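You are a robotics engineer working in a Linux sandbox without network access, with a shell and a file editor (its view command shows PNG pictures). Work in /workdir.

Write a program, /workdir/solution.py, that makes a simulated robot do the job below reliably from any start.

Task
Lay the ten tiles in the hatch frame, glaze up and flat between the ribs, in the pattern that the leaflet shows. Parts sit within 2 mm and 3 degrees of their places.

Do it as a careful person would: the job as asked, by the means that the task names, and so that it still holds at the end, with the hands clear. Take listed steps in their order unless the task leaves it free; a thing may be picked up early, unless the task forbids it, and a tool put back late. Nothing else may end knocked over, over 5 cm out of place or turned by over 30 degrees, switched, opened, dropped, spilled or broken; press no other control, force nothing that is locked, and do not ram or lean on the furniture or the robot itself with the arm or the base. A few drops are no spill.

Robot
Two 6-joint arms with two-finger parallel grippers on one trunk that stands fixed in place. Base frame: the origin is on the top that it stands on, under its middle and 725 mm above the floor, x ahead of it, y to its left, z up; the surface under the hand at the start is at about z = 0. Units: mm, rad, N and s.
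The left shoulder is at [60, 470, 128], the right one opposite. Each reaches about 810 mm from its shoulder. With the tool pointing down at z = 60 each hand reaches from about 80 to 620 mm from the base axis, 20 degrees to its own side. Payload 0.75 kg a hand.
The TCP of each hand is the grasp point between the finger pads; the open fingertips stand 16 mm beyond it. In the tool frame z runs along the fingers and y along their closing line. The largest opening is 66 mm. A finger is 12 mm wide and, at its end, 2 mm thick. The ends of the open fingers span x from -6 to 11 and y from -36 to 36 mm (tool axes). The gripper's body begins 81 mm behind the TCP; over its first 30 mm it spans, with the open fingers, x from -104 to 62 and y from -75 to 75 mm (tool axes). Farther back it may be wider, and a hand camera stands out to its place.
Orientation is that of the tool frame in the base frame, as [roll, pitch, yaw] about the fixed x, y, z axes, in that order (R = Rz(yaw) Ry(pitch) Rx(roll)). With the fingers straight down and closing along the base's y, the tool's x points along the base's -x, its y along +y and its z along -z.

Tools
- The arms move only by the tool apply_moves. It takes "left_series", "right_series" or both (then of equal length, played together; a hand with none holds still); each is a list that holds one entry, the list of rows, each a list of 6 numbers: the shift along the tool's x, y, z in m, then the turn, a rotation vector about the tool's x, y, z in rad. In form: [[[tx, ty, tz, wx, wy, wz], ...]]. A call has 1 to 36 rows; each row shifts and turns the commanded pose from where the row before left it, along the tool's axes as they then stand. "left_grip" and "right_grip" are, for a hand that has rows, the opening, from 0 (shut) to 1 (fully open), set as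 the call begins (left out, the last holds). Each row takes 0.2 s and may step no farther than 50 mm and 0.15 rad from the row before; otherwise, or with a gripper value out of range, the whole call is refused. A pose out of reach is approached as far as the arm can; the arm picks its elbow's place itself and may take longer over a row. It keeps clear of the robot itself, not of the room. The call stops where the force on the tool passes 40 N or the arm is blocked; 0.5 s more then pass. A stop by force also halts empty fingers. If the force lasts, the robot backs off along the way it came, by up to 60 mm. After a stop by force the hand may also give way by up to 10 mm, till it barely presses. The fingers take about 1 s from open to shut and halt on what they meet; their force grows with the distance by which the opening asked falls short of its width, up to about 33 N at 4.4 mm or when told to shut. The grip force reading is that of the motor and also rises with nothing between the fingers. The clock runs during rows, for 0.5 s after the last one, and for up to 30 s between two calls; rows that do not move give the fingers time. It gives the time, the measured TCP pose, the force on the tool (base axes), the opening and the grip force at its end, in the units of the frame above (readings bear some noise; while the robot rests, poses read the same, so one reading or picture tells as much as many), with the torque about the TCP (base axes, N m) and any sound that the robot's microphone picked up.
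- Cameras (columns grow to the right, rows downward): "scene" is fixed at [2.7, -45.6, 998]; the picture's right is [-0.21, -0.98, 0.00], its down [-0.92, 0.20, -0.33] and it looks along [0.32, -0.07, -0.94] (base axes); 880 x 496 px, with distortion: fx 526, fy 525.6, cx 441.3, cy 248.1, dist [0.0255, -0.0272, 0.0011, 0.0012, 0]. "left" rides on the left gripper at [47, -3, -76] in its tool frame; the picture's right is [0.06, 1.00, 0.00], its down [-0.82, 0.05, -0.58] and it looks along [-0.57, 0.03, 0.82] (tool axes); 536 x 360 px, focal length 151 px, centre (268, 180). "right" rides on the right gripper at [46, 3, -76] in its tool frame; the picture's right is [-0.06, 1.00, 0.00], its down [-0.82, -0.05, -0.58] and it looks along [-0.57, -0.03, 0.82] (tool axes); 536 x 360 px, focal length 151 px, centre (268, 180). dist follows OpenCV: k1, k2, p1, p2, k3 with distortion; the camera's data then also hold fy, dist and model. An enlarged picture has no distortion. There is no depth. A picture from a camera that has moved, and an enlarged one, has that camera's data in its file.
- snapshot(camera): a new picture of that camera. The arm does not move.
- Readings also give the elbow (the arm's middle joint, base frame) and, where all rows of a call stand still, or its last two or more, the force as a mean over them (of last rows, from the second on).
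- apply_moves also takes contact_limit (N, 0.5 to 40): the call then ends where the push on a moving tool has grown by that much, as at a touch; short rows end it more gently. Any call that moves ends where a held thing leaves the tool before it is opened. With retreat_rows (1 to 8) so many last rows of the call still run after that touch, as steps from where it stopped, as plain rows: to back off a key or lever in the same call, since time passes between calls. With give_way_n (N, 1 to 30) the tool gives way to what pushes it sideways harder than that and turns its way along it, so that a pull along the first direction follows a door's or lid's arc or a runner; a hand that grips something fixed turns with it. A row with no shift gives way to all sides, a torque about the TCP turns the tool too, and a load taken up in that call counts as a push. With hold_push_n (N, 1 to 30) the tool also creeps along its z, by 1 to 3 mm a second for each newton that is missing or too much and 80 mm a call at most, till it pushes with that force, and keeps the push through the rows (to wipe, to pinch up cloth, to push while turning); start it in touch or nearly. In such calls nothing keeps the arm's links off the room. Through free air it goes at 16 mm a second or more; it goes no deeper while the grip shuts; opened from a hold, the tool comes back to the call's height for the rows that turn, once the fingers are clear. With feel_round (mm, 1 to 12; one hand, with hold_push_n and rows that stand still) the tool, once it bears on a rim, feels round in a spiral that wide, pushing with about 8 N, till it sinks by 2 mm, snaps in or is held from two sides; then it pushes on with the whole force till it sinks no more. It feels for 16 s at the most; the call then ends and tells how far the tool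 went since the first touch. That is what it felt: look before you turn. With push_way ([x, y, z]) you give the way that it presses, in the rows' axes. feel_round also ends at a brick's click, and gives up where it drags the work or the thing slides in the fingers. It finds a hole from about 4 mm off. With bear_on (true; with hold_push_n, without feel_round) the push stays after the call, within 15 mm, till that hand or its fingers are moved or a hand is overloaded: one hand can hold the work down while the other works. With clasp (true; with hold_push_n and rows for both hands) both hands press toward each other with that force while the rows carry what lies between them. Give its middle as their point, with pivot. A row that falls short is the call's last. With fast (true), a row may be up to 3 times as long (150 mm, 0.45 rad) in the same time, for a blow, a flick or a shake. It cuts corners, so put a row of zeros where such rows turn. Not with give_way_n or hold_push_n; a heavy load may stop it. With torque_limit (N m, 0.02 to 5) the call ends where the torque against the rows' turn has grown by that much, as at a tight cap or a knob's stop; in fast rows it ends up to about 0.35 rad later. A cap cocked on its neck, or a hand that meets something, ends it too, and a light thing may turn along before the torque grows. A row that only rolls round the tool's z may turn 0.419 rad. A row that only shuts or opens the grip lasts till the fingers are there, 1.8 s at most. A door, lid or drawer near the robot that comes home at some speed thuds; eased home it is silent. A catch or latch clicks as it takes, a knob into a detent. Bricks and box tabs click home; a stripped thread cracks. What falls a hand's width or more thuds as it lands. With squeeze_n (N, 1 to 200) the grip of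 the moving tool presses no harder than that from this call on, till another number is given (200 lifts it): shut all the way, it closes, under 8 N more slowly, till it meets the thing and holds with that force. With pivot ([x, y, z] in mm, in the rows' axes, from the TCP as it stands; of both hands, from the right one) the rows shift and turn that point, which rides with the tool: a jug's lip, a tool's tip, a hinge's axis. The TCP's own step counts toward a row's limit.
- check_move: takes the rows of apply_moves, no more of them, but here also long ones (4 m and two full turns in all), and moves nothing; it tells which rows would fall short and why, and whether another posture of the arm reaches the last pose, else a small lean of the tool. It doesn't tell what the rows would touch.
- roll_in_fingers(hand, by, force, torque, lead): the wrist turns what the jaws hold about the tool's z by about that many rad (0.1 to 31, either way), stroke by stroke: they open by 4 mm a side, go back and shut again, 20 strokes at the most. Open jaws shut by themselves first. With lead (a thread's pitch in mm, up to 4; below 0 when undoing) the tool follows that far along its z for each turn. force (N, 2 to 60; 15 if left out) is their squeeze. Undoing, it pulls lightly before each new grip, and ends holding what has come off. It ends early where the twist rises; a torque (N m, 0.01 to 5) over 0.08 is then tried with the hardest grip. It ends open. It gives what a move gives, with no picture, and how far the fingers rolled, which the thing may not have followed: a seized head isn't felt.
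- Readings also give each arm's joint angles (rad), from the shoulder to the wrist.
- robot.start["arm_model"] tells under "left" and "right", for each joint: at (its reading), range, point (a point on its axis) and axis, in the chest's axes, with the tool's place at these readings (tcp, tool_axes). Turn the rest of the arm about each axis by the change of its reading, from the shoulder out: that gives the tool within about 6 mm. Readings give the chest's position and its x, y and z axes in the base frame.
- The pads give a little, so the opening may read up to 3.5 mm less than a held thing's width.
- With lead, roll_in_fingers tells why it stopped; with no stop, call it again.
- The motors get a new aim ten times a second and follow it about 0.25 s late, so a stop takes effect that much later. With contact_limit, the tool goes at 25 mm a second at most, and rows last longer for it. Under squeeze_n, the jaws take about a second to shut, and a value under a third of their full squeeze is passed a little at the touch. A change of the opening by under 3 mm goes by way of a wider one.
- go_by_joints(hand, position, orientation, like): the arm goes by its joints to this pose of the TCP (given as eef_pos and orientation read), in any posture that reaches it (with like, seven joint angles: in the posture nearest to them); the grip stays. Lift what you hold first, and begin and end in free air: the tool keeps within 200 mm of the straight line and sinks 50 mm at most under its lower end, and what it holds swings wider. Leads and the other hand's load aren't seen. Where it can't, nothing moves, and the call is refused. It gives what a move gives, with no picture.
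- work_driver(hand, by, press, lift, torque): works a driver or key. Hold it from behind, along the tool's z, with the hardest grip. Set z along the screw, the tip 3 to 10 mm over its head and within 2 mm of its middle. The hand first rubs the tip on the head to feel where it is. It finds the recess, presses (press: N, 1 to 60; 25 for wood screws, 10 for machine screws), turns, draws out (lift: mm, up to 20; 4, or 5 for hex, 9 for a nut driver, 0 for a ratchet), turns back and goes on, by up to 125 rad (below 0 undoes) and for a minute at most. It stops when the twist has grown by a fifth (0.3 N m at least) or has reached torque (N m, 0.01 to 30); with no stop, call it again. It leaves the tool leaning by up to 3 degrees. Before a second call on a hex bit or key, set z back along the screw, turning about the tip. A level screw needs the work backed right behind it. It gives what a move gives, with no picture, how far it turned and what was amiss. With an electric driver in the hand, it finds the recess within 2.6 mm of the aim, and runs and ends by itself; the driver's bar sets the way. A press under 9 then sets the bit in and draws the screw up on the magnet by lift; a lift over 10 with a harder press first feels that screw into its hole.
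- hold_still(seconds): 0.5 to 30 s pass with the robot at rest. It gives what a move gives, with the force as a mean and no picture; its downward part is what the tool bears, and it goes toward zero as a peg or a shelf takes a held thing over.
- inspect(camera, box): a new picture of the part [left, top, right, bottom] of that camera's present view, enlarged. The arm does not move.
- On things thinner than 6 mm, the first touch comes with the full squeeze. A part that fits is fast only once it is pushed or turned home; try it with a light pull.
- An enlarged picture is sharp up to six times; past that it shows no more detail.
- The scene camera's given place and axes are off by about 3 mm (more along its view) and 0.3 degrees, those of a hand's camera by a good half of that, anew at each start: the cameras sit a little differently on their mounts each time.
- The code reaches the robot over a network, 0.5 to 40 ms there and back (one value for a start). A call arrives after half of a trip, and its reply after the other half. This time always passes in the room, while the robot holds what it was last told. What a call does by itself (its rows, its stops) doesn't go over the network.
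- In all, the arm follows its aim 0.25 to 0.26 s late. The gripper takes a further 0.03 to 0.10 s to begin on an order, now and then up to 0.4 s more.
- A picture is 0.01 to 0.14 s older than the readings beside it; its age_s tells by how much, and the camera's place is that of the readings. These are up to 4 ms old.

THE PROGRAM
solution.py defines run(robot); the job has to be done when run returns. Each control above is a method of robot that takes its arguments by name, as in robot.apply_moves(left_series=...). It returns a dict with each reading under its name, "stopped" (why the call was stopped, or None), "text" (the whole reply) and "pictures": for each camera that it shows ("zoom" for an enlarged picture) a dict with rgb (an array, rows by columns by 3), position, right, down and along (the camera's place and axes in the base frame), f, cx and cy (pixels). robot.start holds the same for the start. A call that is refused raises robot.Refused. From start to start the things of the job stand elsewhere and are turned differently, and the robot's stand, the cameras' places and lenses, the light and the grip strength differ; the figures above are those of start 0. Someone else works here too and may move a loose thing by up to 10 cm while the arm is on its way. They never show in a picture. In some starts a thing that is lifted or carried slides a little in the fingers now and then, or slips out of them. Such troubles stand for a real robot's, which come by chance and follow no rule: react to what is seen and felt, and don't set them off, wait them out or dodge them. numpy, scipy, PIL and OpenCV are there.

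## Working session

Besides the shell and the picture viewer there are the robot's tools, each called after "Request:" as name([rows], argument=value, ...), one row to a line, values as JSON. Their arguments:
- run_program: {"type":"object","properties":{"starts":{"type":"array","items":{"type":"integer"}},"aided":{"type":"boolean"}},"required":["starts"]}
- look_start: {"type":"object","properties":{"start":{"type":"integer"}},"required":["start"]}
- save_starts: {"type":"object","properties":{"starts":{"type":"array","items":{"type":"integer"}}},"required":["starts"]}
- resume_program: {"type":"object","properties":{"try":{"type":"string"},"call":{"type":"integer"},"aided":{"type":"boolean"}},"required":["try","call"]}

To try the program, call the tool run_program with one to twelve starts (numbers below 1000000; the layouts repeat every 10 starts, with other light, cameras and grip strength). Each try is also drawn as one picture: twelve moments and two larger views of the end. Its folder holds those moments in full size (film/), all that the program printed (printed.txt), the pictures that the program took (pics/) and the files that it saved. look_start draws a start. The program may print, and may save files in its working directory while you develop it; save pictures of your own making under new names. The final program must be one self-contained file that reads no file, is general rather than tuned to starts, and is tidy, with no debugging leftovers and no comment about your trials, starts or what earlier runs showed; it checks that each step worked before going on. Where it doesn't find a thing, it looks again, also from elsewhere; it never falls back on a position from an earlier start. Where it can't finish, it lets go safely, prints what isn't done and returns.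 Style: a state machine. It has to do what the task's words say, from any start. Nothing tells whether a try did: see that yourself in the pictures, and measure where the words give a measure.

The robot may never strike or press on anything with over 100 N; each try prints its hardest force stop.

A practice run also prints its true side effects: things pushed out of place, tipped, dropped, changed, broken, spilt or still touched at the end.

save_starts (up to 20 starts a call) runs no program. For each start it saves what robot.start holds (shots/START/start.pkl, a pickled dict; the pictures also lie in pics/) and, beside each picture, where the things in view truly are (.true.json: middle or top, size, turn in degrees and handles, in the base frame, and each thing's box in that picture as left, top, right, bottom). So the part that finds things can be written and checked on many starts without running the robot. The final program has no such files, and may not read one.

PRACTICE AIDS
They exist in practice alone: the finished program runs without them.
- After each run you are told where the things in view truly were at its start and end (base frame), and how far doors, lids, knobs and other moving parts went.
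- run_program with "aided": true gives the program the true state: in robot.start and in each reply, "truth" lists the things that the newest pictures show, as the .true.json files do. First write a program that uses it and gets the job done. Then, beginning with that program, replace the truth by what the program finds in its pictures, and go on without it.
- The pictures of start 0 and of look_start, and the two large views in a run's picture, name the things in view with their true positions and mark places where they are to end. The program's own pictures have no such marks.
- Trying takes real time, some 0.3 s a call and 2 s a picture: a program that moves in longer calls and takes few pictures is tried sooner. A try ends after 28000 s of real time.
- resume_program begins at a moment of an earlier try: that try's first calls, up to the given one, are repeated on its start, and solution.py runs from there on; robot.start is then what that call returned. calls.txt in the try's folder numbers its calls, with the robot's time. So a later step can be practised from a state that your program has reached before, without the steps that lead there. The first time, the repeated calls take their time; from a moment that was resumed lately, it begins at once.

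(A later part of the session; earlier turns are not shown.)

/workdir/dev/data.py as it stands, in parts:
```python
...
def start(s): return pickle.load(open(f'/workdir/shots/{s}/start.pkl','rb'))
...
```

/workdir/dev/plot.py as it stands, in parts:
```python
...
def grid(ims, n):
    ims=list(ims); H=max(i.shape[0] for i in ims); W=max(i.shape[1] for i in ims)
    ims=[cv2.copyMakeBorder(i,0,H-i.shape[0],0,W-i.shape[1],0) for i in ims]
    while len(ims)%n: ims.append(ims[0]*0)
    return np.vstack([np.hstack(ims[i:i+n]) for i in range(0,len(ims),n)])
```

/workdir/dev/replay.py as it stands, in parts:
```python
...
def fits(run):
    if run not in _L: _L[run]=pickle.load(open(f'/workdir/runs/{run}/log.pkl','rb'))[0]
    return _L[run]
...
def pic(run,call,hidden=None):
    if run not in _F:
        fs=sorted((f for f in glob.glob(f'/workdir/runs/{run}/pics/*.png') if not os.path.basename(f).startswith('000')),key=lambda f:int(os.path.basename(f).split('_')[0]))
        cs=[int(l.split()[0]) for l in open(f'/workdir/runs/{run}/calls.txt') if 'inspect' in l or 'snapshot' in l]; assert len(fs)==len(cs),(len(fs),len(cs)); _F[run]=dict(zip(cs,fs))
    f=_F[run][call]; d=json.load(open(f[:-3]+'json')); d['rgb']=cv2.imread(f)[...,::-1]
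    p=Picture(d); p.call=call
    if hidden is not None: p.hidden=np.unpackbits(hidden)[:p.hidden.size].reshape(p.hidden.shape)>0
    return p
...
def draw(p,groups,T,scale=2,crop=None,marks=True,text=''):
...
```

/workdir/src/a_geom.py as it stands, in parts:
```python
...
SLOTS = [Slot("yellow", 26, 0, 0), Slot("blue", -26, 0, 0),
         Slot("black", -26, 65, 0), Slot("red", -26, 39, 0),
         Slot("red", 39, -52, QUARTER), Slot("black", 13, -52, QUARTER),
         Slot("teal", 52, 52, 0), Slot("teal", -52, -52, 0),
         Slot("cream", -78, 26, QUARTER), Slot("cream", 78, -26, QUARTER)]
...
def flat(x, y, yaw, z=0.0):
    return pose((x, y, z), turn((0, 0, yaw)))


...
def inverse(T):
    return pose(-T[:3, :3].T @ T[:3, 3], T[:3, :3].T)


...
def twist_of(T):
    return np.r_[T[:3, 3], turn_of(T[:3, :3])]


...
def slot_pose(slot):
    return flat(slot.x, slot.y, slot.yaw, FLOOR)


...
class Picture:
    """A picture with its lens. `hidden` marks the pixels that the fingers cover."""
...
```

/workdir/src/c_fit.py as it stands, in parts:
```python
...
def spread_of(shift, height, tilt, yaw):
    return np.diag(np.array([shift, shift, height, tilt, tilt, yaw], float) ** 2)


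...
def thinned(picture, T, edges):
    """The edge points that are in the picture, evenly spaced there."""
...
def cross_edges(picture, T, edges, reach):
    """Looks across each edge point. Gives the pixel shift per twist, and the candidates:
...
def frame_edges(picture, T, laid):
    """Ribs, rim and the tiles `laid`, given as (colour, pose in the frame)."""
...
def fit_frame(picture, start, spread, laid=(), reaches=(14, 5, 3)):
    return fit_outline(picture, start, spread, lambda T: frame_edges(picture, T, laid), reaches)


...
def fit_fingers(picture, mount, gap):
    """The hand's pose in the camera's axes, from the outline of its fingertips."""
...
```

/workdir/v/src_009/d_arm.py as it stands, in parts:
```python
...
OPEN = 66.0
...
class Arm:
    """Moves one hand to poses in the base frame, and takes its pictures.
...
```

```bash
cd /workdir; cat src/e_plan.py src/f_job.py
```

```text
# ---------------------------------------------------------------- what lies where, and how to take it

DEPTH = 5.0  # how far the fingertips reach down a tile's side
BODY = [(x, side * y, 97) for x, y in ((-104, 35), (-25, 75), (25, 75), (75, 25)) for side in (-1, 1)]
RELAY_COST = 4.5  # of passing a tile to the other arm by way of the table

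Tile = namedtuple("Tile", "colour place")
# The hand's pose in the tile's axes, and the tile's width between the fingers.
Grip = namedtuple("Grip", "hand width")


def alike(colour, place):
    """The poses in which a tile looks the same as at `place`."""
    square = SIZES[colour][0] == SIZES[colour][1]
    return [place @ flat(0, 0, k * QUARTER) for k in range(0, 4, 1 if square else 2)]


def grips(colour):
    for k in range(4):
        width = SIZES[colour][1 - k % 2]
        if width < OPEN:
            for pitch in (0, 0.14, -0.14, 0.3, -0.3):
                yield Grip(flat(0, 0, k * QUARTER, THICK - DEPTH) @ twist((0, 0, 0, 0, pitch, 0)), width)


def fingertips(hand, gap):
    return carry(hand, [(x, side * (gap / 2 + 1.5), 0) for x in (-6, 0, 6) for side in (-1, 1)])


def strain(arm, hand):
    """How awkward a pose of the hand is: by the arm's stretch, and by how near the gripper's body
    comes to the leaflet at the back, the arm's own base and the trunk."""
    q = arm.joints(hand)
    if q is None or abs(q[5]) > arm.chain.limits[5, 1] - 0.25:
        return np.inf
    body = carry(hand, BODY)[:, :2]
    excess = [(np.linalg.norm(carry(hand, WRIST) - arm.shoulder[:3, 3]) - 540) / 22,
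              (body[:, 0].max() - 470) / 35,
              (150 - np.linalg.norm(body - arm.shoulder[:2, 3], axis=1).min()) / 25,
              (100 - np.linalg.norm(body, axis=1).min()) / 20]
    return (np.maximum(excess, 0) ** 2).sum() + 0.08 * q[5] ** 2


class World:
    """Where the frame and the tiles are believed to be."""

    def __init__(self):
        self.frame = None
        self.loose = []  # tiles, in the base frame
        self.laid = {}  # for each filled slot, the tile's pose in the frame
        self.misleading = []  # tiles that were not there on a closer look

    def laid_tiles(self):
        return [Tile(slot.colour, place) for slot, place in self.laid.items()]

    def lacking(self, colour):
        return sum(slot.colour == colour for slot in SLOTS if slot not in self.laid)

    def complete(self):
        return self.frame is not None and len(self.loose) + len(self.laid) >= len(SLOTS)

    def forget(self, tile):
        self.loose = [other for other in self.loose if other is not tile]

    def is_laid(self, tile):
        return self.frame is not None and any(
            colour == tile.colour and apart(self.frame @ place, tile.place) < 22
            for colour, place in self.laid_tiles())

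    def notice(self, plan, slack, trusted):
        """Takes up the loose tiles of a plan; a trusted one overrules what was known."""
        loose = []
        for colour in SIZES:
            seen = [Tile(colour, place) for place in plan.tiles(colour, slack)]
            seen = sorted((tile for tile in seen if not self.is_laid(tile)), key=lambda tile: sum(
                other.colour == colour and apart(other.place, tile.place) < 20 for other in self.misleading))
            known = [tile for tile in self.loose if tile.colour == colour]
            first, second = (seen, known) if trusted else (known, seen)
            for tile in first:
                second.sort(key=lambda other: -apart(other.place, tile.place))
                if second and apart(second[-1].place, tile.place) < (30 if trusted else 70):
                    second.pop()
            loose += (first + second)[:self.lacking(colour)]
        self.loose = loose

    def room(self, points, without=None):
        """For each point, the distance to the nearest thing that stands higher than it."""
        tiles = [tile for tile in self.loose if tile is not without]
        tiles += [Tile(colour, self.frame @ place) for colour, place in self.laid_tiles()]
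        boxes = [(place, np.array(SIZES[colour]) / 2, place[2, 3] + THICK) for colour, place in tiles]
        boxes += [(self.frame, OUTER, RIDGE), (self.frame @ pose((0, OUTER[1], 0)), (25, 18), RIDGE)]
        room = np.full(points.shape[:-1], np.inf)
        for place, half, top in boxes:
            beyond = np.maximum(np.abs(carry(inverse(place), points)[..., :2]) - half, 0)
            room = np.minimum(room, np.where(points[..., 2] < top, np.linalg.norm(beyond, axis=-1), np.inf))
        return room

    def finger_room(self, tile, grip):
        return self.room(fingertips(tile.place @ grip.hand, grip.width), tile).min()

    def pick_cost(self, arm, tile, grip):
        crowding = max(0, 14 - self.finger_room(tile, grip)) / 2.5
        pitch = np.arccos(min(1, grip.hand[2, 2]))
        return strain(arm, arm.leaning(raised(tile.place @ grip.hand, 12))) + crowding ** 2 + 45 * pitch

    def beside_tiles(self, hand, width):
        """Whether the fingers, holding a tile in its slot, come down on a neighbour."""
        return self.room(fingertips(level(hand, RIM), width + 6)).min() < 2

    def best_goal(self, arm, slot, grip):
        """The cost and the pose in the frame of the best way round to lay a tile so gripped."""
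        options = []
        for goal in alike(slot.colour, slot_pose(slot)):
            hand = goal @ grip.hand
            outlook = np.abs(carry(hand, (60, 0, 0))[:2]) - INNER
            cost = (strain(arm, raised(self.frame @ hand, 20)) + max(0, outlook.max() + 20) / 25
                    + self.beside_tiles(self.frame @ hand, grip.width))
            options.append((cost, goal))
        return min(options, key=lambda option: option[0])

    def best_pick(self, arms, slot):
        """The arm, tile and grip that best fill a slot, and whether that arm lays the tile itself."""
        options = list(grips(slot.colour))
        laying = {arm: [self.best_goal(arm, slot, grip)[0] for grip in options] for arm in arms}
        least, best = np.inf, None
        for arm, other in (arms, arms[::-1]):
            relay = RELAY_COST + min(laying[other])
            for tile in self.loose:
                for grip, direct in zip(options, laying[arm]) if tile.colour == slot.colour else ():
                    cost = self.pick_cost(arm, tile, grip) + min(direct, relay)
                    if cost < least:
                        least, best = cost, (arm, tile, grip, direct <= relay)
        return best

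    def free_place(self, arm, taker, colour, grip):
        """A free place on the table where `arm` can set a tile down and `taker` can pick it up."""
        ring = along(outline(np.array(SIZES[colour]) / 2), 12)[0]
        places = [flat(x, y, yaw) for x in range(130, 440, 15) for y in range(-240, 241, 15)
                  for yaw in np.arange(6) * np.pi / 6]
        places = [place for place in places if max(apart(place, a.shoulder) for a in (arm, taker)) < 590]
        room = self.room(np.array([carry(place, ring) for place in places])).min(1)
        crowding = (np.maximum(0, 40 - room) / 9) ** 2
        rough = [max(0, max(apart(place, a.shoulder) for a in (arm, taker)) - 500) / 25
                 + max(0, 190 - place[0, 3]) / 30 for place in places] + crowding
        least, best = np.inf, None
        for k in np.argsort(rough)[:25]:
            taking = min(self.pick_cost(taker, Tile(colour, places[k]), option)
                         for option in grips(colour) if option.hand[2, 2] > 0.999)
            for place in alike(colour, places[k]):
                cost = crowding[k] + taking + strain(arm, raised(place @ grip.hand, 20))
                if cost < least and room[k] > 8:
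                    least, best = cost, place
        return best


# ---------------------------------------------------------------- the state machine

ATTEMPTS = 9  # picks and searches for one slot
HALTS = 30
TRACKED = spread_of(1.0, 1.0, 0.008, 0.008)  # doubt in a pose that was measured a moment ago


def sound(fit, share, least):
    return fit.agree >= max(least, share * fit.seen)


def offset(colour, place, goal):
    """How far a tile's corners are from where they should be: sideways, lowest and highest."""
    points = corners(np.array(SIZES[colour]) / 2)
    shifts = carry(inverse(goal) @ place, points) - points
    return np.abs(shifts[:, :2]).max(), shifts[:, 2].min(), shifts[:, 2].max()


class Job:
    """Each state is a method that does one step, checks it and returns the next state."""

    def __init__(self, robot):
        self.robot, self.world = robot, World()
        self.arms = [Arm(robot, "left"), Arm(robot, "right")]
        self.arm, self.parked, self.calibrated = self.arms[0], set(), set()
        self.attempts, self.halts = dict.fromkeys(SLOTS, 0), 0
        self.slot = self.tile = self.grip = self.goal = self.direct = None
        self.held = None  # the pose, in the hand's axes, of the tile that the fingers hold

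    def run(self):
        state = self.survey
        while state is not None:
            try:
                state = state()
            except (Halted, self.robot.Refused) as reason:
                print(f"{state.__name__} was interrupted: {reason}")
                self.halts += 1
                state = self.recover if self.halts < HALTS else self.finish if self.halts < HALTS + 3 else None
        missing = [f"{slot.colour} at ({slot.x}, {slot.y})" for slot in SLOTS if slot not in self.world.laid]
        print("Not done: no tile is seated for " + ", ".join(missing) if missing else "All ten tiles are laid.")

    # ---- arms

    def other(self):
        return self.arms[1 - self.arms.index(self.arm)]

    def park(self, arm):
        if arm not in self.parked:
            height = 220 if self.held is None or arm is not self.arm else TRAVEL
            arm.travel(flat(300, 1.1 * arm.shoulder[1, 3], np.pi, height))
            self.parked.add(arm)

    def take_turn(self, arm):
        self.arm = arm
        self.park(self.other())
        self.parked.discard(arm)

    def vantage(self, point, height):
        """A pose from which the hand's camera looks ahead, away from its shoulder, at a point."""
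        yaw = np.arctan2(*(point[:2, 3] - self.arm.shoulder[:2, 3])[::-1])
        views = [self.arm.within_reach(flat(*point[:2, 3], yaw + swing, height) @ pose((-0.25 * height - 25, 0, 0)))
                 for swing in (0.5, -0.5, 1.0, -1.0)]
        return min(views, key=lambda view: strain(self.arm, view))

    # ---- looking

    def scene_plan(self):
        picture = Picture(self.robot.snapshot(camera="scene")["pictures"]["scene"])
        return Plan(picture, picture.place)

    def search(self, found):
        """Looks over the table with the hands' cameras, till found(plan) is true."""
        for y in (150, -150, 420, -420):
            self.take_turn(self.arms[y < 0] if self.held is None else self.arm)
            self.arm.travel(self.vantage(flat(330, y, 0), 170 if self.held is None else 70))
            self.arm.find_fingers()
            if found(Plan(self.arm.look(None), self.arm.camera())):
                return

    def sight_frame(self, picture, doubt):
        """Measures the frame where it is known within `doubt`, and learns the arm's errors from it."""
        arm, world = self.arm, self.world
        start, laid = inverse(arm.camera()) @ world.frame, world.laid_tiles()
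        spread = arm.calibration.doubt(arm.q, world.frame) + doubt
        fit = fit_frame(picture, start, spread, laid)
        for seed in range(3):
            if sound(fit, 0.9, 40):
                break
            swept = fit_frame(picture, sweep_frame(picture, start, spread, seed), spread_of(4, 3, 0.02, 0.02), laid)
            fit = max(fit, swept, key=lambda option: option.agree - 0.5 * option.seen)
        if not sound(fit, 0.75, 30):
            return False
        arm.calibration.learn(arm.q, arm.mount @ fit.pose, level(world.frame), fit.spread + doubt)
        world.frame = arm.camera() @ fit.pose
        return True

    def track_frame(self, picture):
        arm, world = self.arm, self.world
        fit = fit_frame(picture, inverse(arm.camera()) @ world.frame, TRACKED, world.laid_tiles(), (7, 4, 3))
        if not sound(fit, 0.75, 20):
            return self.sight_frame(picture, spread_of(3, 0.1, 0.001, 0.02))
        world.frame = arm.camera() @ fit.pose
        return True

    def track_held(self, picture):
        """Measures how the tile sits in the fingers, and hides it from the rest of the picture."""
        arm, colour = self.arm, self.tile.colour
        if abs(arm.gap - self.grip.width) > 5:
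            return False
        start = inverse(arm.mount) @ self.held
        for spread in (spread_of(1.5, 1, 0.02, 0.02), spread_of(5, 3, 0.12, 0.06)):
            fit = fit_tile(picture, colour, start, spread)
            if sound(fit, 0.75, 8):
                self.held = arm.mount @ fit.pose
                picture.hidden |= cover(picture, [(colour, fit.pose)], 1.0)
                return True
        return False

    def find_tile(self, box):
        """The wanted tile's fit in a new picture, and whether it lies flat on the table."""
        arm, (colour, expected) = self.arm, self.tile
        picture, (x, y) = arm.look(box), expected[:2, 3]
        plan = Plan(picture, arm.camera(), (x - 200, x + 200, y - 200, y + 200), 1.5, THICK)
        places = [place for place in plan.tiles(colour, 1.7) if not self.world.is_laid(Tile(colour, place))]
        for place in sorted(places, key=lambda place: apart(place, expected)):
            place = max(alike(colour, place), key=lambda option: option[:3, 0] @ expected[:3, 0])
            doubt = arm.calibration.doubt(arm.q, place) + spread_of(3, 0.1, 0.001, 0.06)
            on_table = self.world.room(place[:3, 3], self.tile) > 5
            if on_table:
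                fit = fit_tile(picture, colour, inverse(arm.camera()) @ place, doubt)
                if sound(fit, 0.8, 14):
                    return fit, True
            for height in (5, 12, 19):
                ray = arm.camera()[:3, 3] - carry(place, (0, 0, THICK))
                start = inverse(arm.camera()) @ pose(ray * height / ray[2]) @ place
                fit = fit_tile(picture, colour, start, doubt + spread_of(2, 5, 0.12, 0))
                if sound(fit, 0.8, 14):
                    return fit, False
        return None, False

    def track_tile(self):
        arm, (colour, place) = self.arm, self.tile
        fit = fit_tile(arm.look(), colour, inverse(arm.camera()) @ place, spread_of(3, 1.5, 0.01, 0.03))
        if sound(fit, 0.75, 8):
            self.update_tile(arm.camera() @ fit.pose)
        return sound(fit, 0.75, 8)

    def update_tile(self, place):
        self.world.forget(self.tile)
        self.tile = Tile(self.tile.colour, place)
        self.world.loose.append(self.tile)

    # ---- states

    def survey(self):
        """Both hands stand back for the scene camera; what it misses, the hands look for."""
        world = self.world
        for arm in sorted(self.arms, key=lambda arm: apart(arm.hand(), arm.shoulder)):
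            arm.find_fingers()
            self.park(arm)
        plan = self.scene_plan()
        before, world.frame, world.loose = world.frame, plan.frame(), []
        world.notice(plan, 1.0, trusted=True)

        def found(plan):
            world.frame = plan.frame() if world.frame is None else world.frame
            world.notice(plan, 1.7, trusted=False)
            return world.complete()

        if not world.complete():
            self.search(found)
        if world.frame is None:
            world.frame = before
        return self.finish if world.frame is None else self.measure

    def measure(self):
        """Each hand takes a close look at the frame once, which shows how its readings are off."""
        for arm in sorted(self.arms, key=lambda arm: -apart(arm.shoulder, self.world.frame)):
            if arm not in self.calibrated:
                self.take_turn(arm)
                arm.travel(self.vantage(self.world.frame, 110))
                self.sight_frame(arm.look(), spread_of(6, 0.1, 0.001, 0.025))
                self.calibrated.add(arm)
        return self.choose

    def choose(self):
        """Takes the next slot in the leaflet's order, and picks arm, tile and grip for it."""
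        waiting = [slot for slot in SLOTS if slot not in self.world.laid and self.attempts[slot] < ATTEMPTS]
        if not waiting:
            return self.review
        self.slot = waiting[0]
        self.attempts[self.slot] += 1
        best = self.world.best_pick(self.arms, self.slot)
        if best is None:
            self.attempts[self.slot] += 2
            return self.survey
        arm, self.tile, self.grip, self.direct = best
        self.take_turn(arm)
        return self.approach

    def approach(self):
        """Hovers by the tile and finds it with the hand's camera."""
        arm, expected = self.arm, self.tile.place
        behind = 12 + 0.2 * SIZES[self.tile.colour][0]
        arm.travel(level(expected @ self.grip.hand, TRAVEL + expected[2, 3]) @ pose((-behind, 0, 0)), OPEN)
        arm.find_fingers()
        for box in (CLOSE_VIEW, None):
            fit, on_table = self.find_tile(box)
            if fit is not None:
                break
        else:
            self.world.misleading.append(self.tile)
            return self.survey
        seen = arm.camera() @ fit.pose
        moved = apart(seen, expected) > 35 or seen[:3, 0] @ expected[:3, 0] < 0.97
        if on_table:
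            doubt = spread_of(60, 0.1, 0.001, 0.5) if moved else spread_of(9, 0.1, 0.001, 0.05)
            arm.calibration.learn(arm.q, arm.mount @ fit.pose, level(seen if moved else expected), fit.spread + doubt)
        self.update_tile(arm.camera() @ fit.pose)
        if moved or box is None or np.isinf(self.world.pick_cost(arm, self.tile, self.grip)):
            return self.choose
        return self.grasp

    def grasp(self):
        """Lowers the open fingers round the tile, shuts them and lifts it."""
        arm, grip = self.arm, self.grip
        opening = grip.width + 2 * np.clip(self.world.finger_room(self.tile, grip) - 4, 2.5, 7.5)
        slack = min(1.5, (opening - grip.width) / 5)

        def target(height):
            return arm.leaning(raised(self.tile.place @ grip.hand, height))

        for height, leeway in ((14, 2.5), (0, 0.7)):
            arm.go(target(height), 70 if height else 30, opening)
            for _ in range(3):
                if not self.track_tile():
                    arm.rise(TRAVEL)
                    return self.choose
                if arm.is_at(target(height), slack, leeway, 0.025, 0.02):
                    break
                arm.settle(target(height), 0.8 * slack, 0.8 * leeway, 0.02, 0.015)
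        arm.grip(0)
        if abs(arm.gap - grip.width) < 5:
            self.held = inverse(arm.hand()) @ self.tile.place
            across = self.held[:3, :3] @ grip.hand[:3, 1]
            self.held = pose(self.held[:3, 3] * (1, 0, 1), turn(np.cross(across, (0, 1, 0))) @ self.held[:3, :3])
            self.world.forget(self.tile)
            arm.rise(self.tile.place[2, 3] + 22)
            if self.track_held(arm.look()):
                return self.carry_over if self.direct else self.set_down
            return self.recover
        arm.grip(opening)
        arm.rise(TRAVEL)
        return self.choose

    def held_grip(self):
        return Grip(inverse(self.held), self.grip.width)

    def set_down(self):
        """Sets the tile on the table where the other arm can take it."""
        arm, colour = self.arm, self.tile.colour
        place = self.world.free_place(arm, self.other(), colour, self.held_grip())
        if place is None:
            place = self.tile.place
        arm.travel(raised(place, 10) @ inverse(self.held))
        if not self.track_held(arm.look()):
            return self.recover
        self.put_down(place)
        self.update_tile(place)
        return self.choose

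    def put_down(self, place):
        """Lowers the tile till the table holds it up, and lets go."""
        arm = self.arm
        arm.go(raised(place, 7) @ inverse(self.held), 70)
        for height in np.arange(0, -8, -2.5):
            target = raised(place, height) @ inverse(self.held)
            arm.go(target, 25)
            if arm.error(target)[2] < -1.5:
                break
        self.held = None
        arm.grip(self.grip.width + 14)
        arm.rise(TRAVEL)

    def carry_over(self):
        """Brings the tile over its slot and finds the frame from there."""
        arm = self.arm
        self.parked.discard(arm)
        cost, self.goal = self.world.best_goal(arm, self.slot, self.held_grip())
        if np.isinf(cost):
            return self.set_down
        arm.travel(raised(self.world.frame @ self.goal, 30) @ inverse(self.held))
        picture = arm.look()
        if not self.track_held(picture):
            return self.recover
        return self.lay if self.sight_frame(picture, spread_of(4, 0.1, 0.001, 0.02)) else self.seek_frame

    def seek_frame(self):
        """The frame is not under the hand: steps aside with the tile and looks for it."""
        world = self.world
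        self.attempts[self.slot] += 1
        if self.attempts[self.slot] >= ATTEMPTS:
            return self.set_down

        def found(plan):
            frame = plan.frame()
            world.frame = world.frame if frame is None else frame
            return frame is not None

        self.park(self.arm)
        if not found(self.scene_plan()):
            self.search(found)
        return self.carry_over

    def lay(self):
        """Lowers the tile in stages, squaring it to the slot in each, and lets go just over the ribs."""
        arm, world, colour = self.arm, self.world, self.tile.colour
        hand = self.goal @ inverse(self.held)
        lowest = 4.6
        if world.beside_tiles(world.frame @ hand, self.grip.width):
            lowest = max(lowest, FLOOR + THICK + 1.2 - fingertips(hand, self.grip.width)[:, 2].min())

        def target(height):
            return world.frame @ raised(self.goal, height) @ inverse(self.held)

        for height, sideways, leeway in ((17, 1.6, 2.5), (12, 1.1, 1.5), (lowest, 0.7, 1.0)):
            arm.go(target(height), 60 if height > 12 else 25)
            for _ in range(7):
                picture = arm.look()
                if not self.track_held(picture):
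                    return self.recover
                if not self.track_frame(picture):
                    arm.rise(TRAVEL)
                    return self.seek_frame
                off, low, high = offset(colour, inverse(world.frame) @ arm.hand() @ self.held, self.goal)
                if off < sideways and (low + high) / 2 < height + leeway:
                    break
                arm.settle(target(height), 0.65 * sideways, 0.8 * leeway, tries=5)
            else:
                if off > 1.7 * sideways:
                    self.attempts[self.slot] += 1
                    arm.rise(TRAVEL)
                    return self.carry_over if self.attempts[self.slot] < ATTEMPTS else self.set_down
        self.held = None
        arm.grip(self.grip.width + 7)
        return self.check

    def check(self):
        """Looks whether the tile has come to lie flat between its ribs."""
        arm, world, colour = self.arm, self.world, self.tile.colour
        arm.rise(30)
        arm.go(arm.within_reach(level(arm.hand(), 42) @ pose((-25, 0, 0))), 80, OPEN)
        picture = arm.look()
        hidden = picture.hidden.copy()
        picture.hidden |= cover(picture, [(colour, inverse(arm.camera()) @ world.frame @ self.goal)], 3.0)
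        if not self.track_frame(picture):
            return self.survey
        picture.hidden = hidden
        fit = fit_tile(picture, colour, inverse(arm.camera()) @ world.frame @ self.goal, spread_of(1.5, 1.5, 0.03, 0.025))
        if not sound(fit, 0.75, 10):
            return self.survey
        place = inverse(world.frame) @ arm.camera() @ fit.pose
        off, low, high = offset(colour, place, self.goal)
        world.laid[self.slot] = level(place, FLOOR)
        world.notice(self.scene_plan(), 1.0, trusted=True)
        return self.choose

    def recover(self):
        """After a stop or a lost tile: goes on with what the fingers still hold, else starts afresh."""
        arm = self.arm
        self.parked.clear()
        arm.play([arm.command] * 5)
        if self.held is not None and abs(arm.gap - self.grip.width) < 5:
            self.attempts[self.slot] += 1
            arm.rise(TRAVEL)
            if self.track_held(arm.look()) and self.attempts[self.slot] < ATTEMPTS:
                return self.carry_over if self.direct else self.set_down
            place = self.world.free_place(arm, arm, self.tile.colour, self.held_grip())
            arm.travel(raised(place, 10) @ inverse(self.held))
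            self.put_down(place)
        self.held = None
        arm.rise(TRAVEL)
        arm.grip(OPEN)
        return self.survey

    def review(self):
        return self.finish

    def finish(self):
        for arm in self.arms:
            self.park(arm)
        return None


def run(robot):
    Job(robot).run()
```

```bash
cd /workdir/dev; cat foot.py build.sh replay.py t_tile.py brief.py data.py; ls ../runs ../runs/009_start2 | head -80
```

```text
# ======== development logging
import pickle,time,traceback
np.set_printoptions(precision=1, suppress=True, linewidth=200)
FITS=[]; DRIVES=[]; NOW={'call':0,'clock':0,'truth':None,'job':None,'state':''}; OUT=open('log.txt','w'); DEG=np.r_[1,1,1,57.3,57.3,57.3]
def say(*a): print('%4d %5.0f'%(NOW['call'],NOW['clock']),*a,file=OUT,flush=True)
class Proxy:
    def __init__(s,r): s.r=r; s.start=r.start; s.Refused=r.Refused
    def __getattr__(s,n):
        f=getattr(s.r,n)
        def g(**k):
            NOW['call']+=1; r=f(**k); NOW['clock']=r.get('clock',NOW['clock'])
            if r.get('truth'): NOW['truth']=r['truth']
            for p in r.get('pictures',{}).values(): p['call']=NOW['call']
            if r.get('stopped'): say('  STOPPED',r['stopped'])
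            for l in r.get('text','').split('\n'):
                if 'sound' in l or 'heard' in l or 'short' in l: say('  TEXT',l[:300])
            return r
        return g
_pi=Picture.__init__
def pi(s,d): _pi(s,d); s.call=d.get('call',0)
Picture.__init__=pi
def wrapfit(name):
    f=globals()[name]
    def g(picture,*a):
        r=f(picture,*a); start=a[1] if name=='fit_tile' else a[0] if name=='fit_frame' else inverse(a[0])
        FITS.append(dict(name=name,call=picture.call,state=NOW['state'],hidden=np.packbits(picture.hidden),args=[[tuple(t) for t in x] if isinstance(x,list) else x for x in a],fit=tuple(r),slot=SLOTS.index(NOW['job'].slot) if NOW['job'].slot else -1,mount=NOW['job'].arm.mount,q=NOW['job'].arm.q,arm=NOW['job'].arm.name))
        say('   ',name[4:],'%d/%d'%(r.agree,r.seen),'moved',twist_of(inverse(start)@r.pose)*DEG); return r
    globals()[name]=g
for n in ('fit_tile','fit_frame','fit_fingers'): wrapfit(n)
_offset=offset
def offset(c,p,g):
    r=_offset(c,p,g); say('   offset %.2f %.1f %.1f'%r,twist_of(inverse(g)@p)*DEG); return r
_drive=Arm.drive
def drive(self,q,*a,**k):
    q0=self.q.copy(); tr=self.trim.copy(); _drive(self,q,*a,**k); DRIVES.append((NOW['call'],NOW['state'],self.name,q0,q,self.q.copy(),tr))
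    A,B,C=(self.chain.forward(x)[0] for x in (q,self.q,q0)); say('      drive',self.name[0],A[:3,3]-C[:3,3],'miss',B[:3,3]-A[:3,3],'at',self.hand()[:3,3],'gap',self.gap)
Arm.drive=drive
def wrapstate(n):
    f=getattr(Job,n)
    def g(self):
        NOW['job']=self; NOW['state']=n; extra=''
        if n=='approach': extra='%s %s %s r=%.0f direct=%s width %s grip %s'%(self.slot,self.arm.name,self.tile.place[:3,3],apart(self.tile.place,self.arm.shoulder),self.direct,self.grip.width,twist_of(self.grip.hand)*DEG)
        if n in('carry_over','set_down','lay'): extra='hand in tile %s gap %.1f'%(twist_of(inverse(self.held))*DEG,self.arm.gap)
        if n in('measure',): extra='loose %d frame %s'%(len(self.world.loose),twist_of(self.world.frame)*DEG)
        say(n.upper(),extra); return f(self)
    g.__name__=n; setattr(Job,n,g)
for n in 'survey measure choose approach grasp set_down carry_over seek_frame lay check recover review finish mend'.split():
    if hasattr(Job,n): wrapstate(n)
def run(robot):
    t0=time.time()
    try: Job(Proxy(robot)).run()
    except Exception: say(traceback.format_exc()); print(traceback.format_exc()[-600:])
    finally: pickle.dump((FITS,DRIVES),open('log.pkl','wb')); say('real %.0f cpu %.0f'%(time.time()-t0,time.process_time()))
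#!/bin/bash
# build.sh [footer ...]
cd /workdir; cat src/[a-y]_*.py "$@" > solution.py; python3 -m py_compile solution.py && python3 -m pyflakes solution.py 2>/dev/null; wc -l solution.py
from data import *; from plot import *
S=load(); globals().update({k:v for k,v in S.__dict__.items() if not k.startswith('__')})
np.set_printoptions(precision=1, suppress=True, linewidth=200); DEG=np.r_[1,1,1,57.3,57.3,57.3]
_L={}
def fits(run):
    if run not in _L: _L[run]=pickle.load(open(f'/workdir/runs/{run}/log.pkl','rb'))[0]
    return _L[run]
_F={}
def pic(run,call,hidden=None):
    if run not in _F:
        fs=sorted((f for f in glob.glob(f'/workdir/runs/{run}/pics/*.png') if not os.path.basename(f).startswith('000')),key=lambda f:int(os.path.basename(f).split('_')[0]))
        cs=[int(l.split()[0]) for l in open(f'/workdir/runs/{run}/calls.txt') if 'inspect' in l or 'snapshot' in l]; assert len(fs)==len(cs),(len(fs),len(cs)); _F[run]=dict(zip(cs,fs))
    f=_F[run][call]; d=json.load(open(f[:-3]+'json')); d['rgb']=cv2.imread(f)[...,::-1]
    p=Picture(d); p.call=call
    if hidden is not None: p.hidden=np.unpackbits(hidden)[:p.hidden.size].reshape(p.hidden.shape)>0
    return p
def groups_of(p,e,T):
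    if e['name']=='fit_tile':
        return tile_edges(p,T,e['args'][0])
    return frame_edges(p,T,e['args'][2] if len(e['args'])>2 else [])
def draw(p,groups,T,scale=2,crop=None,marks=True,text=''):
    im=cv2.resize(p.rgb[...,::-1].astype(np.uint8),None,fx=scale,fy=scale,interpolation=cv2.INTER_CUBIC); U=[]
    for c in cv2.findContours(cv2.resize(p.hidden.astype(np.uint8),None,fx=scale,fy=scale,interpolation=0),cv2.RETR_LIST,cv2.CHAIN_APPROX_SIMPLE)[0]: cv2.polylines(im,[c],True,(200,200,0))
    for g in groups:
        g=thinned(p,T,g)
        if not len(g.points): continue
        J,i,off,st,seen=cross_edges(p,T,g,3); u=(p.project(T,g.points)+.5)*scale-.5; U.append(u[seen])
        for k in np.nonzero(seen)[0] if marks else ():
            ok=(np.abs(off[i==k])<1.2).any(); cv2.circle(im,tuple(int(round(v*16)) for v in u[k]),18,(0,255,0) if ok else (0,0,255),-1,cv2.LINE_AA,4)
    if crop and U and len(np.vstack(U)):
        U=np.vstack(U); c=(U.min(0)+U.max(0))/2; w,h=crop; x=int(np.clip(c[0]-w/2,0,im.shape[1]-w)); y=int(np.clip(c[1]-h/2,0,im.shape[0]-h)); im=im[y:y+h,x:x+w].copy()
    cv2.putText(im,text,(3,13),0,.45,(255,0,255)); return im
def view(cases,name='fit_tile',scale=2,crop=(380,330),n=4,which=0,marks=True):
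    ims=[]
    for run,call in cases:
        e=[e for e in fits(run) if e['call']==call and e['name']==name][which]; p=pic(run,call,e['hidden']); T=e['fit'][0]
        ims.append(draw(p,groups_of(p,e,T),T,scale,crop,marks,f"{run[-7:]} {call} {e['state']} {e['fit'][3]}/{e['fit'][2]}"))
    cv2.imwrite('/workdir/v/a.png',grid(ims,n))
from replay import *; import time
runs=sys.argv[1:] or ['009_start2','009_start7']; R=[]; t0=time.time()
for run in runs:
    seen=set()
    for e in fits(run):
        if e['name']!='fit_tile' or e['call'] in seen: continue
        seen.add(e['call']); c,start_,spread=e['args'][:3]; p=pic(run,e['call'],e['hidden'])
        if e['state']!='approach' and e['state']!='check' and c!='black': p.hidden[:]=False
        f=fit_tile(p,c,start_,spread); R.append((run,e['call'],e['state'],c,f,p.hidden.any(),e))
print(len(R),'%.0fs'%(time.time()-t0))
pickle.dump([(r[0],r[1],r[2],r[3],tuple(r[4]),r[5]) for r in R],open('../v/tiles.pkl','wb'))
for c in SIZES:
    for st in(('approach',),('grasp',),('set_down','carry_over','recover'),('lay',),('check',)):
        x=np.array([r[4].agree/max(r[4].seen,1) for r in R if r[3]==c and r[2] in st]); n=[r[4].seen for r in R if r[3]==c and r[2] in st]
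        if len(x): print(c,st[0],len(x),'seen %.0f'%np.median(n),'share',np.percentile(100*x,[0,10,50]))
R.sort(key=lambda r:r[4].agree/max(r[4].seen,1)); ims=[]; last=[]
for run,call,state,c,f,m,e in R:
    if any(r==run and abs(k-call)<25 for r,k in last): continue
    last.append((run,call)); p=pic(run,call,e['hidden'] if m else None)
    ims.append(draw(p,tile_edges(p,f.pose,c),f.pose,2,(380,330),True,f'{run[-7:]} {call} {state} {f.agree:.0f}/{f.seen:.0f}'))
    if len(ims)==12: break
cv2.imwrite('../v/a.png',grid(ims,4))
import sys,re
# brief.py run [from to]: state lines, weak fits, last offset before a state change
L=open(f'/workdir/runs/{sys.argv[1]}/log.txt').read().split('\n'); lo,hi=(int(sys.argv[2]),int(sys.argv[3])) if len(sys.argv)>2 else (0,1e9)
for i,l in enumerate(L):
    if not re.match(r' *\d+ +\d+ ',l): print(l[:200]); continue
    if not lo<=int(l.split()[0])<=hi: continue
    m=re.search(r'(tile|frame|fingers) (\d+)/(\d+)',l)
    if m:
        if int(m[2])<.78*int(m[3]) or int(m[2])<8: print(l[:90])
    elif 'offset' in l:
        if re.search('CHECK|CHOOSE|MEND|CARRY',L[i+1]): print(l[:90])
    elif 'drive' not in l and not re.search('CHOOSE|GRASP|CHECK',l): print(re.sub(r"Slot\(colour='(\w+)', x=(-?\d+), y=(-?\d+), yaw=[\d.]+\)",r'\1(\2,\3)',l)[:150])
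import cv2,json,pickle,glob,numpy as np,sys,os,types
def load(parts=None):
    m=types.ModuleType('sol')
    for f in sorted(glob.glob('/workdir/src/[a-y]_*.py')):
        exec(compile(open(f).read(),f,'exec'),m.__dict__)
    return m
def truth(s):
    T={}
    for f in glob.glob(f'/workdir/shots/{s%10}/pics/*.true.json')+glob.glob(f'/workdir/shots/{s%10+10}/pics/*.true.json'):
        for t in json.load(open(f))['things']: T[t['name'],tuple(np.round(np.array(t['centre'])/10))]=t
    return list(T.values())
def start(s): return pickle.load(open(f'/workdir/shots/{s}/start.pkl','rb'))
def log(run): return pickle.load(open(f'/workdir/runs/{run}/log.pkl','rb'))
def show(S,pic,groups_or_pts,T,im=None,col=(0,0,255),gamma=1):
    if im is None: im=(255*(pic.rgb[...,::-1]/255.)**gamma).astype(np.uint8).copy()
    for u in pic.project(T,groups_or_pts):
        if np.abs(u).max()<3000: cv2.circle(im,tuple(int(round(v*16)) for v in u),14,col,-1,cv2.LINE_AA,4)
    return im
def toolpose(S,r,h): return S.pose(r[h+'_eef_pos'],S.Rotation.from_euler('xyz',r[h+'_orientation']).as_matrix())
../runs:
002_start8
003_start0
004_start7
005_start7
006_start7
007_start12
007_start23
007_start36
007_start4
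008_start12
008_start23
008_start4
009_start2
009_start7

../runs/009_start2:
calls.txt
film
film.png
log.pkl
log.txt
pics
printed.txt
solution.py
```

View /workdir/v/a.png

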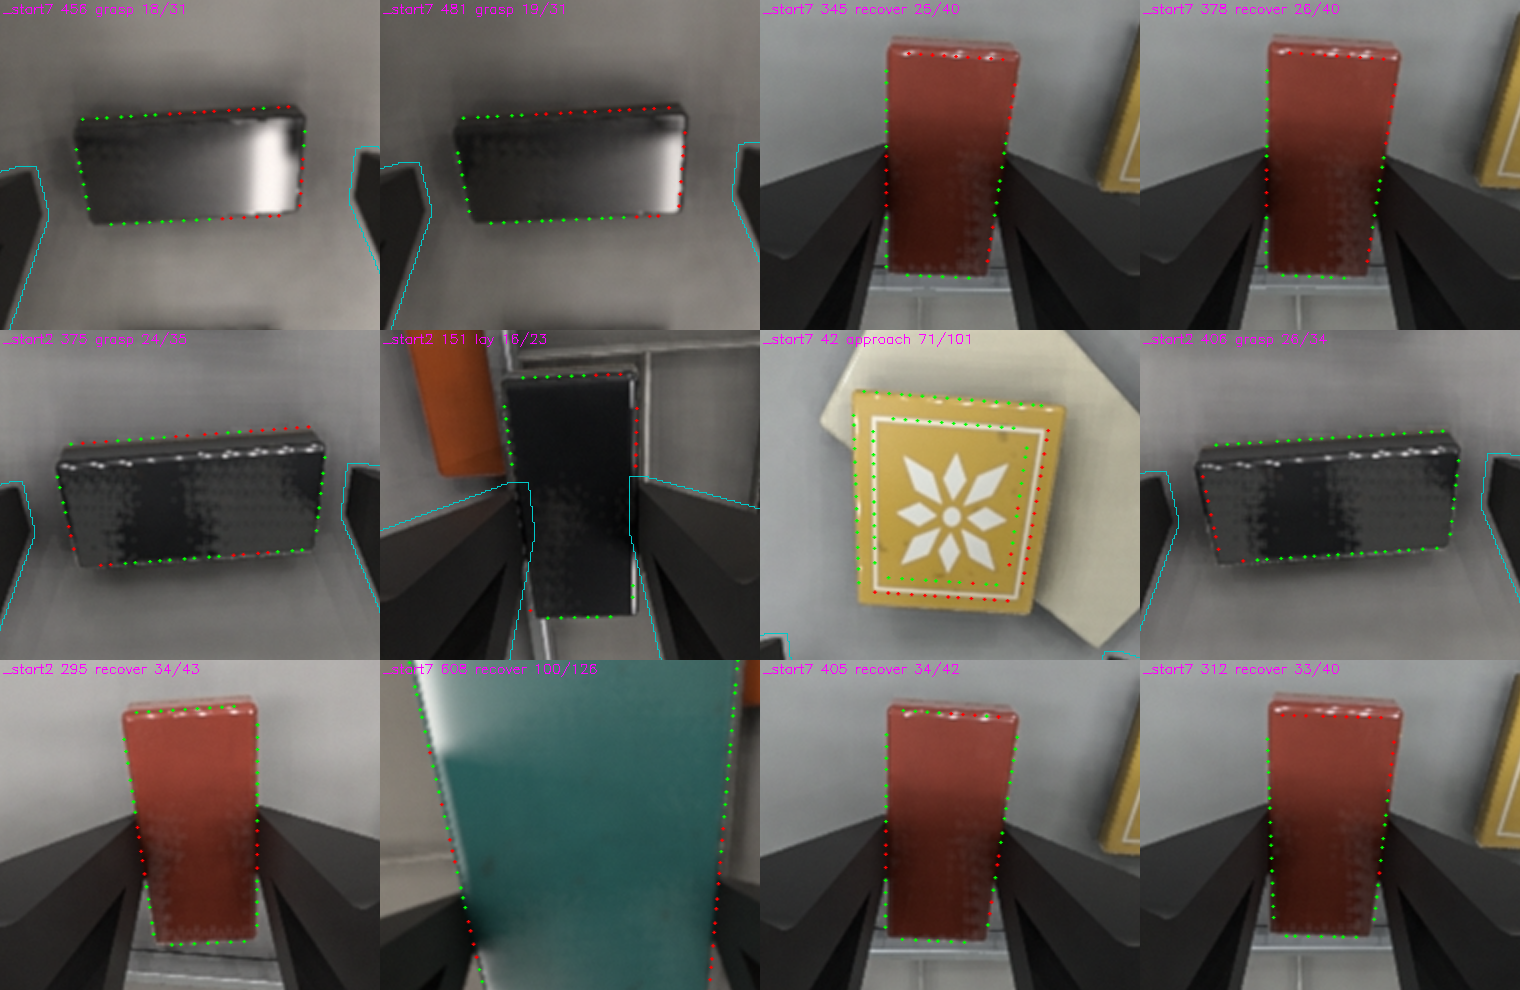

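```bash
cd /workdir/dev; cat t_res.py | head -40; cat > t_fing.py <<'E'
from replay import *
ims=[]
for run in sys.argv[1:] or ['009_start2','009_start7']:
    for e in fits(run):
        if e['name']!='fit_fingers': continue
        p=pic(run,e['call']); f=fit_fingers(p,*e['args']); print(run,e['call'],e['arm'],'%.0f/%.0f'%(f.agree,f.seen),'old %d/%d'%(e['fit'][3],e['fit'][2]),np.round(twist_of(inverse(e['fit'][0])@f.pose)*DEG,2), np.sqrt(np.diag(f.spread))[:3])
for s in range(20):
    st=start(s)
    for h in('left','right'):
        A=Arm(type('R',(),dict(start=st)),h); p=Picture(st['pictures'][h]); f=fit_fingers(p,A.mount,OPEN); print(s,h[0],'%.0f/%.0f'%(f.agree,f.seen),twist_of(A.mount@f.pose)[:3],end=' | ')
    print()
E
python3 t_fing.py
```

```text
from data import *; from plot import *; import time
S=load(); globals().update(S.__dict__)
np.set_printoptions(precision=2, suppress=True, linewidth=220)
O=pickle.load(open('v/o7.pkl','rb')); R=[[],[],[],[]]
for s,h,q,M,f,d,F in O:
    f=Fit(*f)
    if f.agree<.93*f.seen or f.seen<100: continue
    p=Picture(d); hide_fingers(p,M,66); T=f.pose; eye=inverse(T)[:3,3]
    G=frame_edges(p,T)[:3]; e=G[0]
    sg=np.sign(((e.points-eye)*e.sides).sum(1))[:,None]; G[0]=e._replace(sides=e.sides*sg)
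    G.append(G[0]._replace(points=e.points+UP*1.0,detect=lambda pr,sc:(-brightening(pr,sc)[0],1.)))
    for c,e in enumerate(G):
        if not len(e.points): continue
        J,i,off,st,seen=cross_edges(p,T,e,9); sc=(J[:,:3]*e.sides).sum(1); k=((e.points-eye)*e.sides).sum(1)/(eye[2]-e.points[:,2])
        R[c].append(np.c_[k[i],off/sc[i],st,np.full(len(i),s),np.abs(e.sides[i,0])])
ims=[]
for c in range(4):
    r=np.vstack(R[c]); H=np.histogram2d(r[:,1],r[:,0],[np.linspace(-4,4,161),np.linspace(-1,1.6,66)],weights=r[:,2]**2)[0]
    H=(255*(H/np.maximum(H.max(0),3))**.7).astype(np.uint8)[::-1]; im=cv2.applyColorMap(cv2.resize(H,None,fx=7,fy=3,interpolation=cv2.INTER_NEAREST),cv2.COLORMAP_VIRIDIS)
    for v in range(-3,4): cv2.line(im,(0,240-v*60),(455,240-v*60),(255,255,255) if v==0 else (120,120,120))
    for k in(0,1): cv2.line(im,(175+175*k,0),(175+175*k,480),(160,160,160))
    cv2.putText(im,['rib core','inner','outer','rib far edge z12'][c],(5,15),0,.5,(255,255,255)); ims.append(im)
cv2.imwrite('v/a.png',grid(ims,4))
009_start2 1 left 41/41 old 30/30 [-0.   0.  -0.   0.1  0.  -0. ] [0.1 0.  0.1]
009_start2 3 left 40/40 old 29/29 [-0.  -0.  -0.  -0.   0.1  0. ] [0.1 0.  0.1]
009_start7 1 left 41/41 old 31/31 [-0.   0.  -0.   0.1  0.  -0. ] [0.1 0.  0.1]
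009_start7 3 left 42/42 old 31/31 [-0.  -0.  -0.  -0.1  0.   0. ] [0.1 0.  0.1]
0 l 10/10 [-1.4  0.7 -2.2] | 0 r 10/10 [1.8 2.6 1.8] | 
1 l 10/10 [1.6 0.2 1.1] | 1 r 10/10 [ 2.7  1.7 -0.9] | 
2 l 10/10 [ 2.4 -0.9 -0.5] | 2 r 10/10 [ 3.   2.8 -0. ] | 
3 l 10/10 [-0.6  0.8 -2.3] | 3 r 10/10 [ 2.2 -0.9  0.2] | 
4 l 10/10 [ 1.   0.8 -1.5] | 4 r 10/10 [ 4.7 -1.5  0.5] | 
5 l 10/10 [ 4.7 -1.4  0.5] | 5 r 10/10 [-2.6 -1.1 -1.2] | 
6 l 10/10 [3.3 0.3 1.3] | 6 r 10/10 [-0.3 -2.4 -0.8] | 
7 l 10/10 [-1.7 -1.5 -1.1] | 7 r 10/10 [ 2.7  1.2 -0.5] | 
8 l 10/10 [ 1.8 -1.7 -0.2] | 8 r 10/10 [0.4 0.  0.6] | 
9 l 8/10 [-0.3  0.   0.2] | 9 r 10/10 [-0.6  1.8  1.2] | 
10 l 10/10 [-0.6  0.6 -1.5] | 10 r 10/10 [ 2.   1.4 -2. ] | 
11 l 10/10 [ 0.4 -2.  -1.5] | 11 r 10/10 [ 2.  -1.1  3.6] | 
12 l 10/10 [0.3 0.1 3.2] | 12 r 10/10 [ 2.4  1.5 -1.1] | 
13 l 10/10 [-0.7 -1.  -2. ] | 13 r 10/10 [1.  0.8 0.2] | 
14 l 10/10 [-0.5  0.1 -0.7] | 14 r 10/10 [0.3 2.2 0.7] | 
15 l 10/10 [ 2.   0.2 -1.9] | 15 r 10/10 [ 3.7 -2.2  4.4] | 
16 l 10/10 [0.7 1.2 2.4] | 16 r 10/10 [2.6 0.3 2.1] | 
17 l 10/10 [0.2 0.6 1.2] | 17 r 10/10 [ 0.6  0.1 -1.4] | 
18 l 10/10 [-0.3  0.8 -0.9] | 18 r 10/10 [ 2.1  0.6 -0.2] | 
19 l 8/10 [ 0.9  0.1 -0.6] | 19 r 10/10 [ 0.6  4.4 -0.7] | 
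```

```bash
cd /workdir/dev; cat > t_frame.py <<'E'
from replay import *; import time
runs=sys.argv[1:] or ['009_start2','009_start7']; R=[]; t0=time.time(); res={}
for run in runs:
    last={}
    for e in fits(run):
        if e['name']=='fit_frame': last[e['call']]=e
    for call,e in last.items():
        st,spread,laid=e['args'][:3]; p=pic(run,call,e['hidden'])
        laid=[(c,min((slot_pose(s)@flat(0,0,k*np.pi/2) for s in SLOTS if s.colour==c for k in range(4)),key=lambda G:np.abs(G-T).sum())) for c,T in laid]
        f=fit_frame(p,e['fit'][0],spread_of(2,2,.015,.015),laid,(7,4,3)); T=f.pose
        R.append((run,call,e['state'],f,laid,e))
        d=twist_of(inverse(e['fit'][0])@T)*DEG
        eye=inverse(T)[:3,3]
        for gi,g in enumerate(frame_edges(p,T,laid)[:3]):
            g=thinned(p,T,g)
            if not len(g.points): continue
            J,i,off,stn,seen=cross_edges(p,T,g,4)
            sl=((g.points-eye)*g.sides).sum(1)/(eye[2]-g.points[:,2]); sc=np.abs((J[:,:3]*g.sides).sum(1))
            for k in np.nonzero(seen)[0]:
                m=i==k
                b=np.argmax(stn[m]*np.exp(-.5*(off[m]/3)**2)) if m.any() else None
                res.setdefault(gi,[]).append((sl[k],off[m][b]/sc[k] if m.any() else np.nan,stn[m][b] if m.any() else 0,sc[k]))
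print(len(R),'%.0fs'%(time.time()-t0))
for st in('measure','carry_over','lay','check'):
    x=np.array([r[3].agree/max(r[3].seen,1) for r in R if r[2]==st]); n=[r[3].seen for r in R if r[2]==st]
    if len(x): print(st,len(x),'seen',np.percentile(n,[0,50]),'share',np.percentile(100*x,[0,10,50]),'sd',np.round(np.median([np.sqrt(np.diag(r[3].spread))*DEG for r in R if r[2]==st],0),2))
np.set_printoptions(precision=2)
for gi,v in res.items():
    v=np.array(v); print('group',gi)
    for lo,hi in zip([-2,-.6,-.4,-.2,0,.2,.4,.6,.9],[-.6,-.4,-.2,0,.2,.4,.6,.9,3]):
        m=(v[:,0]>=lo)&(v[:,0]<hi)
        if m.sum()>10: print('  slant %.1f..%.1f n=%d found %.2f off(mm) %s strength %.2f'%(lo,hi,m.sum(),np.isfinite(v[m,1]).mean(),np.nanpercentile(v[m,1],[10,25,50,75,90]),np.median(v[m,2])))
R.sort(key=lambda r:r[3].agree/max(r[3].seen,1)); ims=[]; last=[]
for run,call,state,f,laid,e in R:
    if any(r==run and abs(k-call)<25 for r,k in last): continue
    last.append((run,call)); p=pic(run,call,e['hidden'])
    ims.append(cv2.resize(draw(p,frame_edges(p,f.pose,laid),f.pose,2,None,True,f'{run[-7:]} {call} {state} {f.agree:.0f}/{f.seen:.0f}'),None,fx=.75,fy=.75,interpolation=cv2.INTER_AREA))
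    if len(ims)==4: break
cv2.imwrite('../v/a.png',grid(ims,2))
E
python3 t_frame.py
```

```text
117 33s
measure 4 seen [230.8 251.9] share [93.3 94.  95.9] sd [0.1 0.1 0.2 0.2 0.2 0.1]
carry_over 16 seen [ 29.5 118.8] share [64.1 87.9 93. ] sd [0.1 0.1 0.2 0.3 0.2 0.1]
lay 87 seen [30. 83.] share [74.2 84.4 93.9] sd [0.1 0.1 0.2 0.3 0.2 0.1]
check 10 seen [ 46.5 142. ] share [79.4 84.9 91.2] sd [0.1 0.1 0.3 0.3 0.1 0.1]
group 0
  slant -2.0..-0.6 n=147 found 0.99 off(mm) [-0.58 -0.49 -0.14 -0.01  0.03] strength 0.82
  slant -0.6..-0.4 n=135 found 0.99 off(mm) [-0.28 -0.18 -0.09 -0.01  0.05] strength 0.87
  slant -0.4..-0.2 n=1480 found 1.00 off(mm) [-0.19 -0.11 -0.03  0.07  0.18] strength 0.90
  slant -0.2..0.0 n=1360 found 1.00 off(mm) [-0.17 -0.07  0.    0.06  0.12] strength 0.91
  slant 0.0..0.2 n=1121 found 1.00 off(mm) [-0.08 -0.03  0.02  0.07  0.19] strength 0.91
  slant 0.2..0.4 n=1164 found 0.98 off(mm) [-0.1  -0.04  0.01  0.05  0.15] strength 0.90
  slant 0.4..0.6 n=83 found 0.99 off(mm) [-0.05 -0.03 -0.01  0.06  0.13] strength 0.89
  slant 0.6..0.9 n=591 found 1.00 off(mm) [-0.05 -0.01  0.07  0.12  0.19] strength 0.88
group 1
  slant 0.0..0.2 n=771 found 0.96 off(mm) [-0.06 -0.03  0.03  0.07  1.3 ] strength 0.69
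  slant 0.2..0.4 n=420 found 0.96 off(mm) [-0.06 -0.01  0.06  0.25  0.66] strength 0.74
  slant 0.4..0.6 n=976 found 0.99 off(mm) [-0.12 -0.05  0.    0.07  0.19] strength 0.75
  slant 0.6..0.9 n=2239 found 1.00 off(mm) [-0.22 -0.09 -0.01  0.04  0.09] strength 0.75
  slant 0.9..3.0 n=619 found 0.99 off(mm) [-1.07 -0.43 -0.14  0.05  0.21] strength 0.74
group 2
  slant 0.0..0.2 n=833 found 0.99 off(mm) [-0.17 -0.09  0.01  0.07  0.09] strength 0.66
  slant 0.2..0.4 n=1702 found 0.94 off(mm) [-0.23 -0.1  -0.02  0.03  0.19] strength 0.64
  slant 0.4..0.6 n=589 found 0.96 off(mm) [-0.53 -0.28 -0.1   0.02  0.09] strength 0.66
  slant 0.6..0.9 n=2944 found 0.95 off(mm) [-0.46 -0.18  0.01  0.24  0.67] strength 0.58
  slant 0.9..3.0 n=474 found 0.81 off(mm) [-2.86 -0.51  0.05  0.35  0.64] strength 0.42
```

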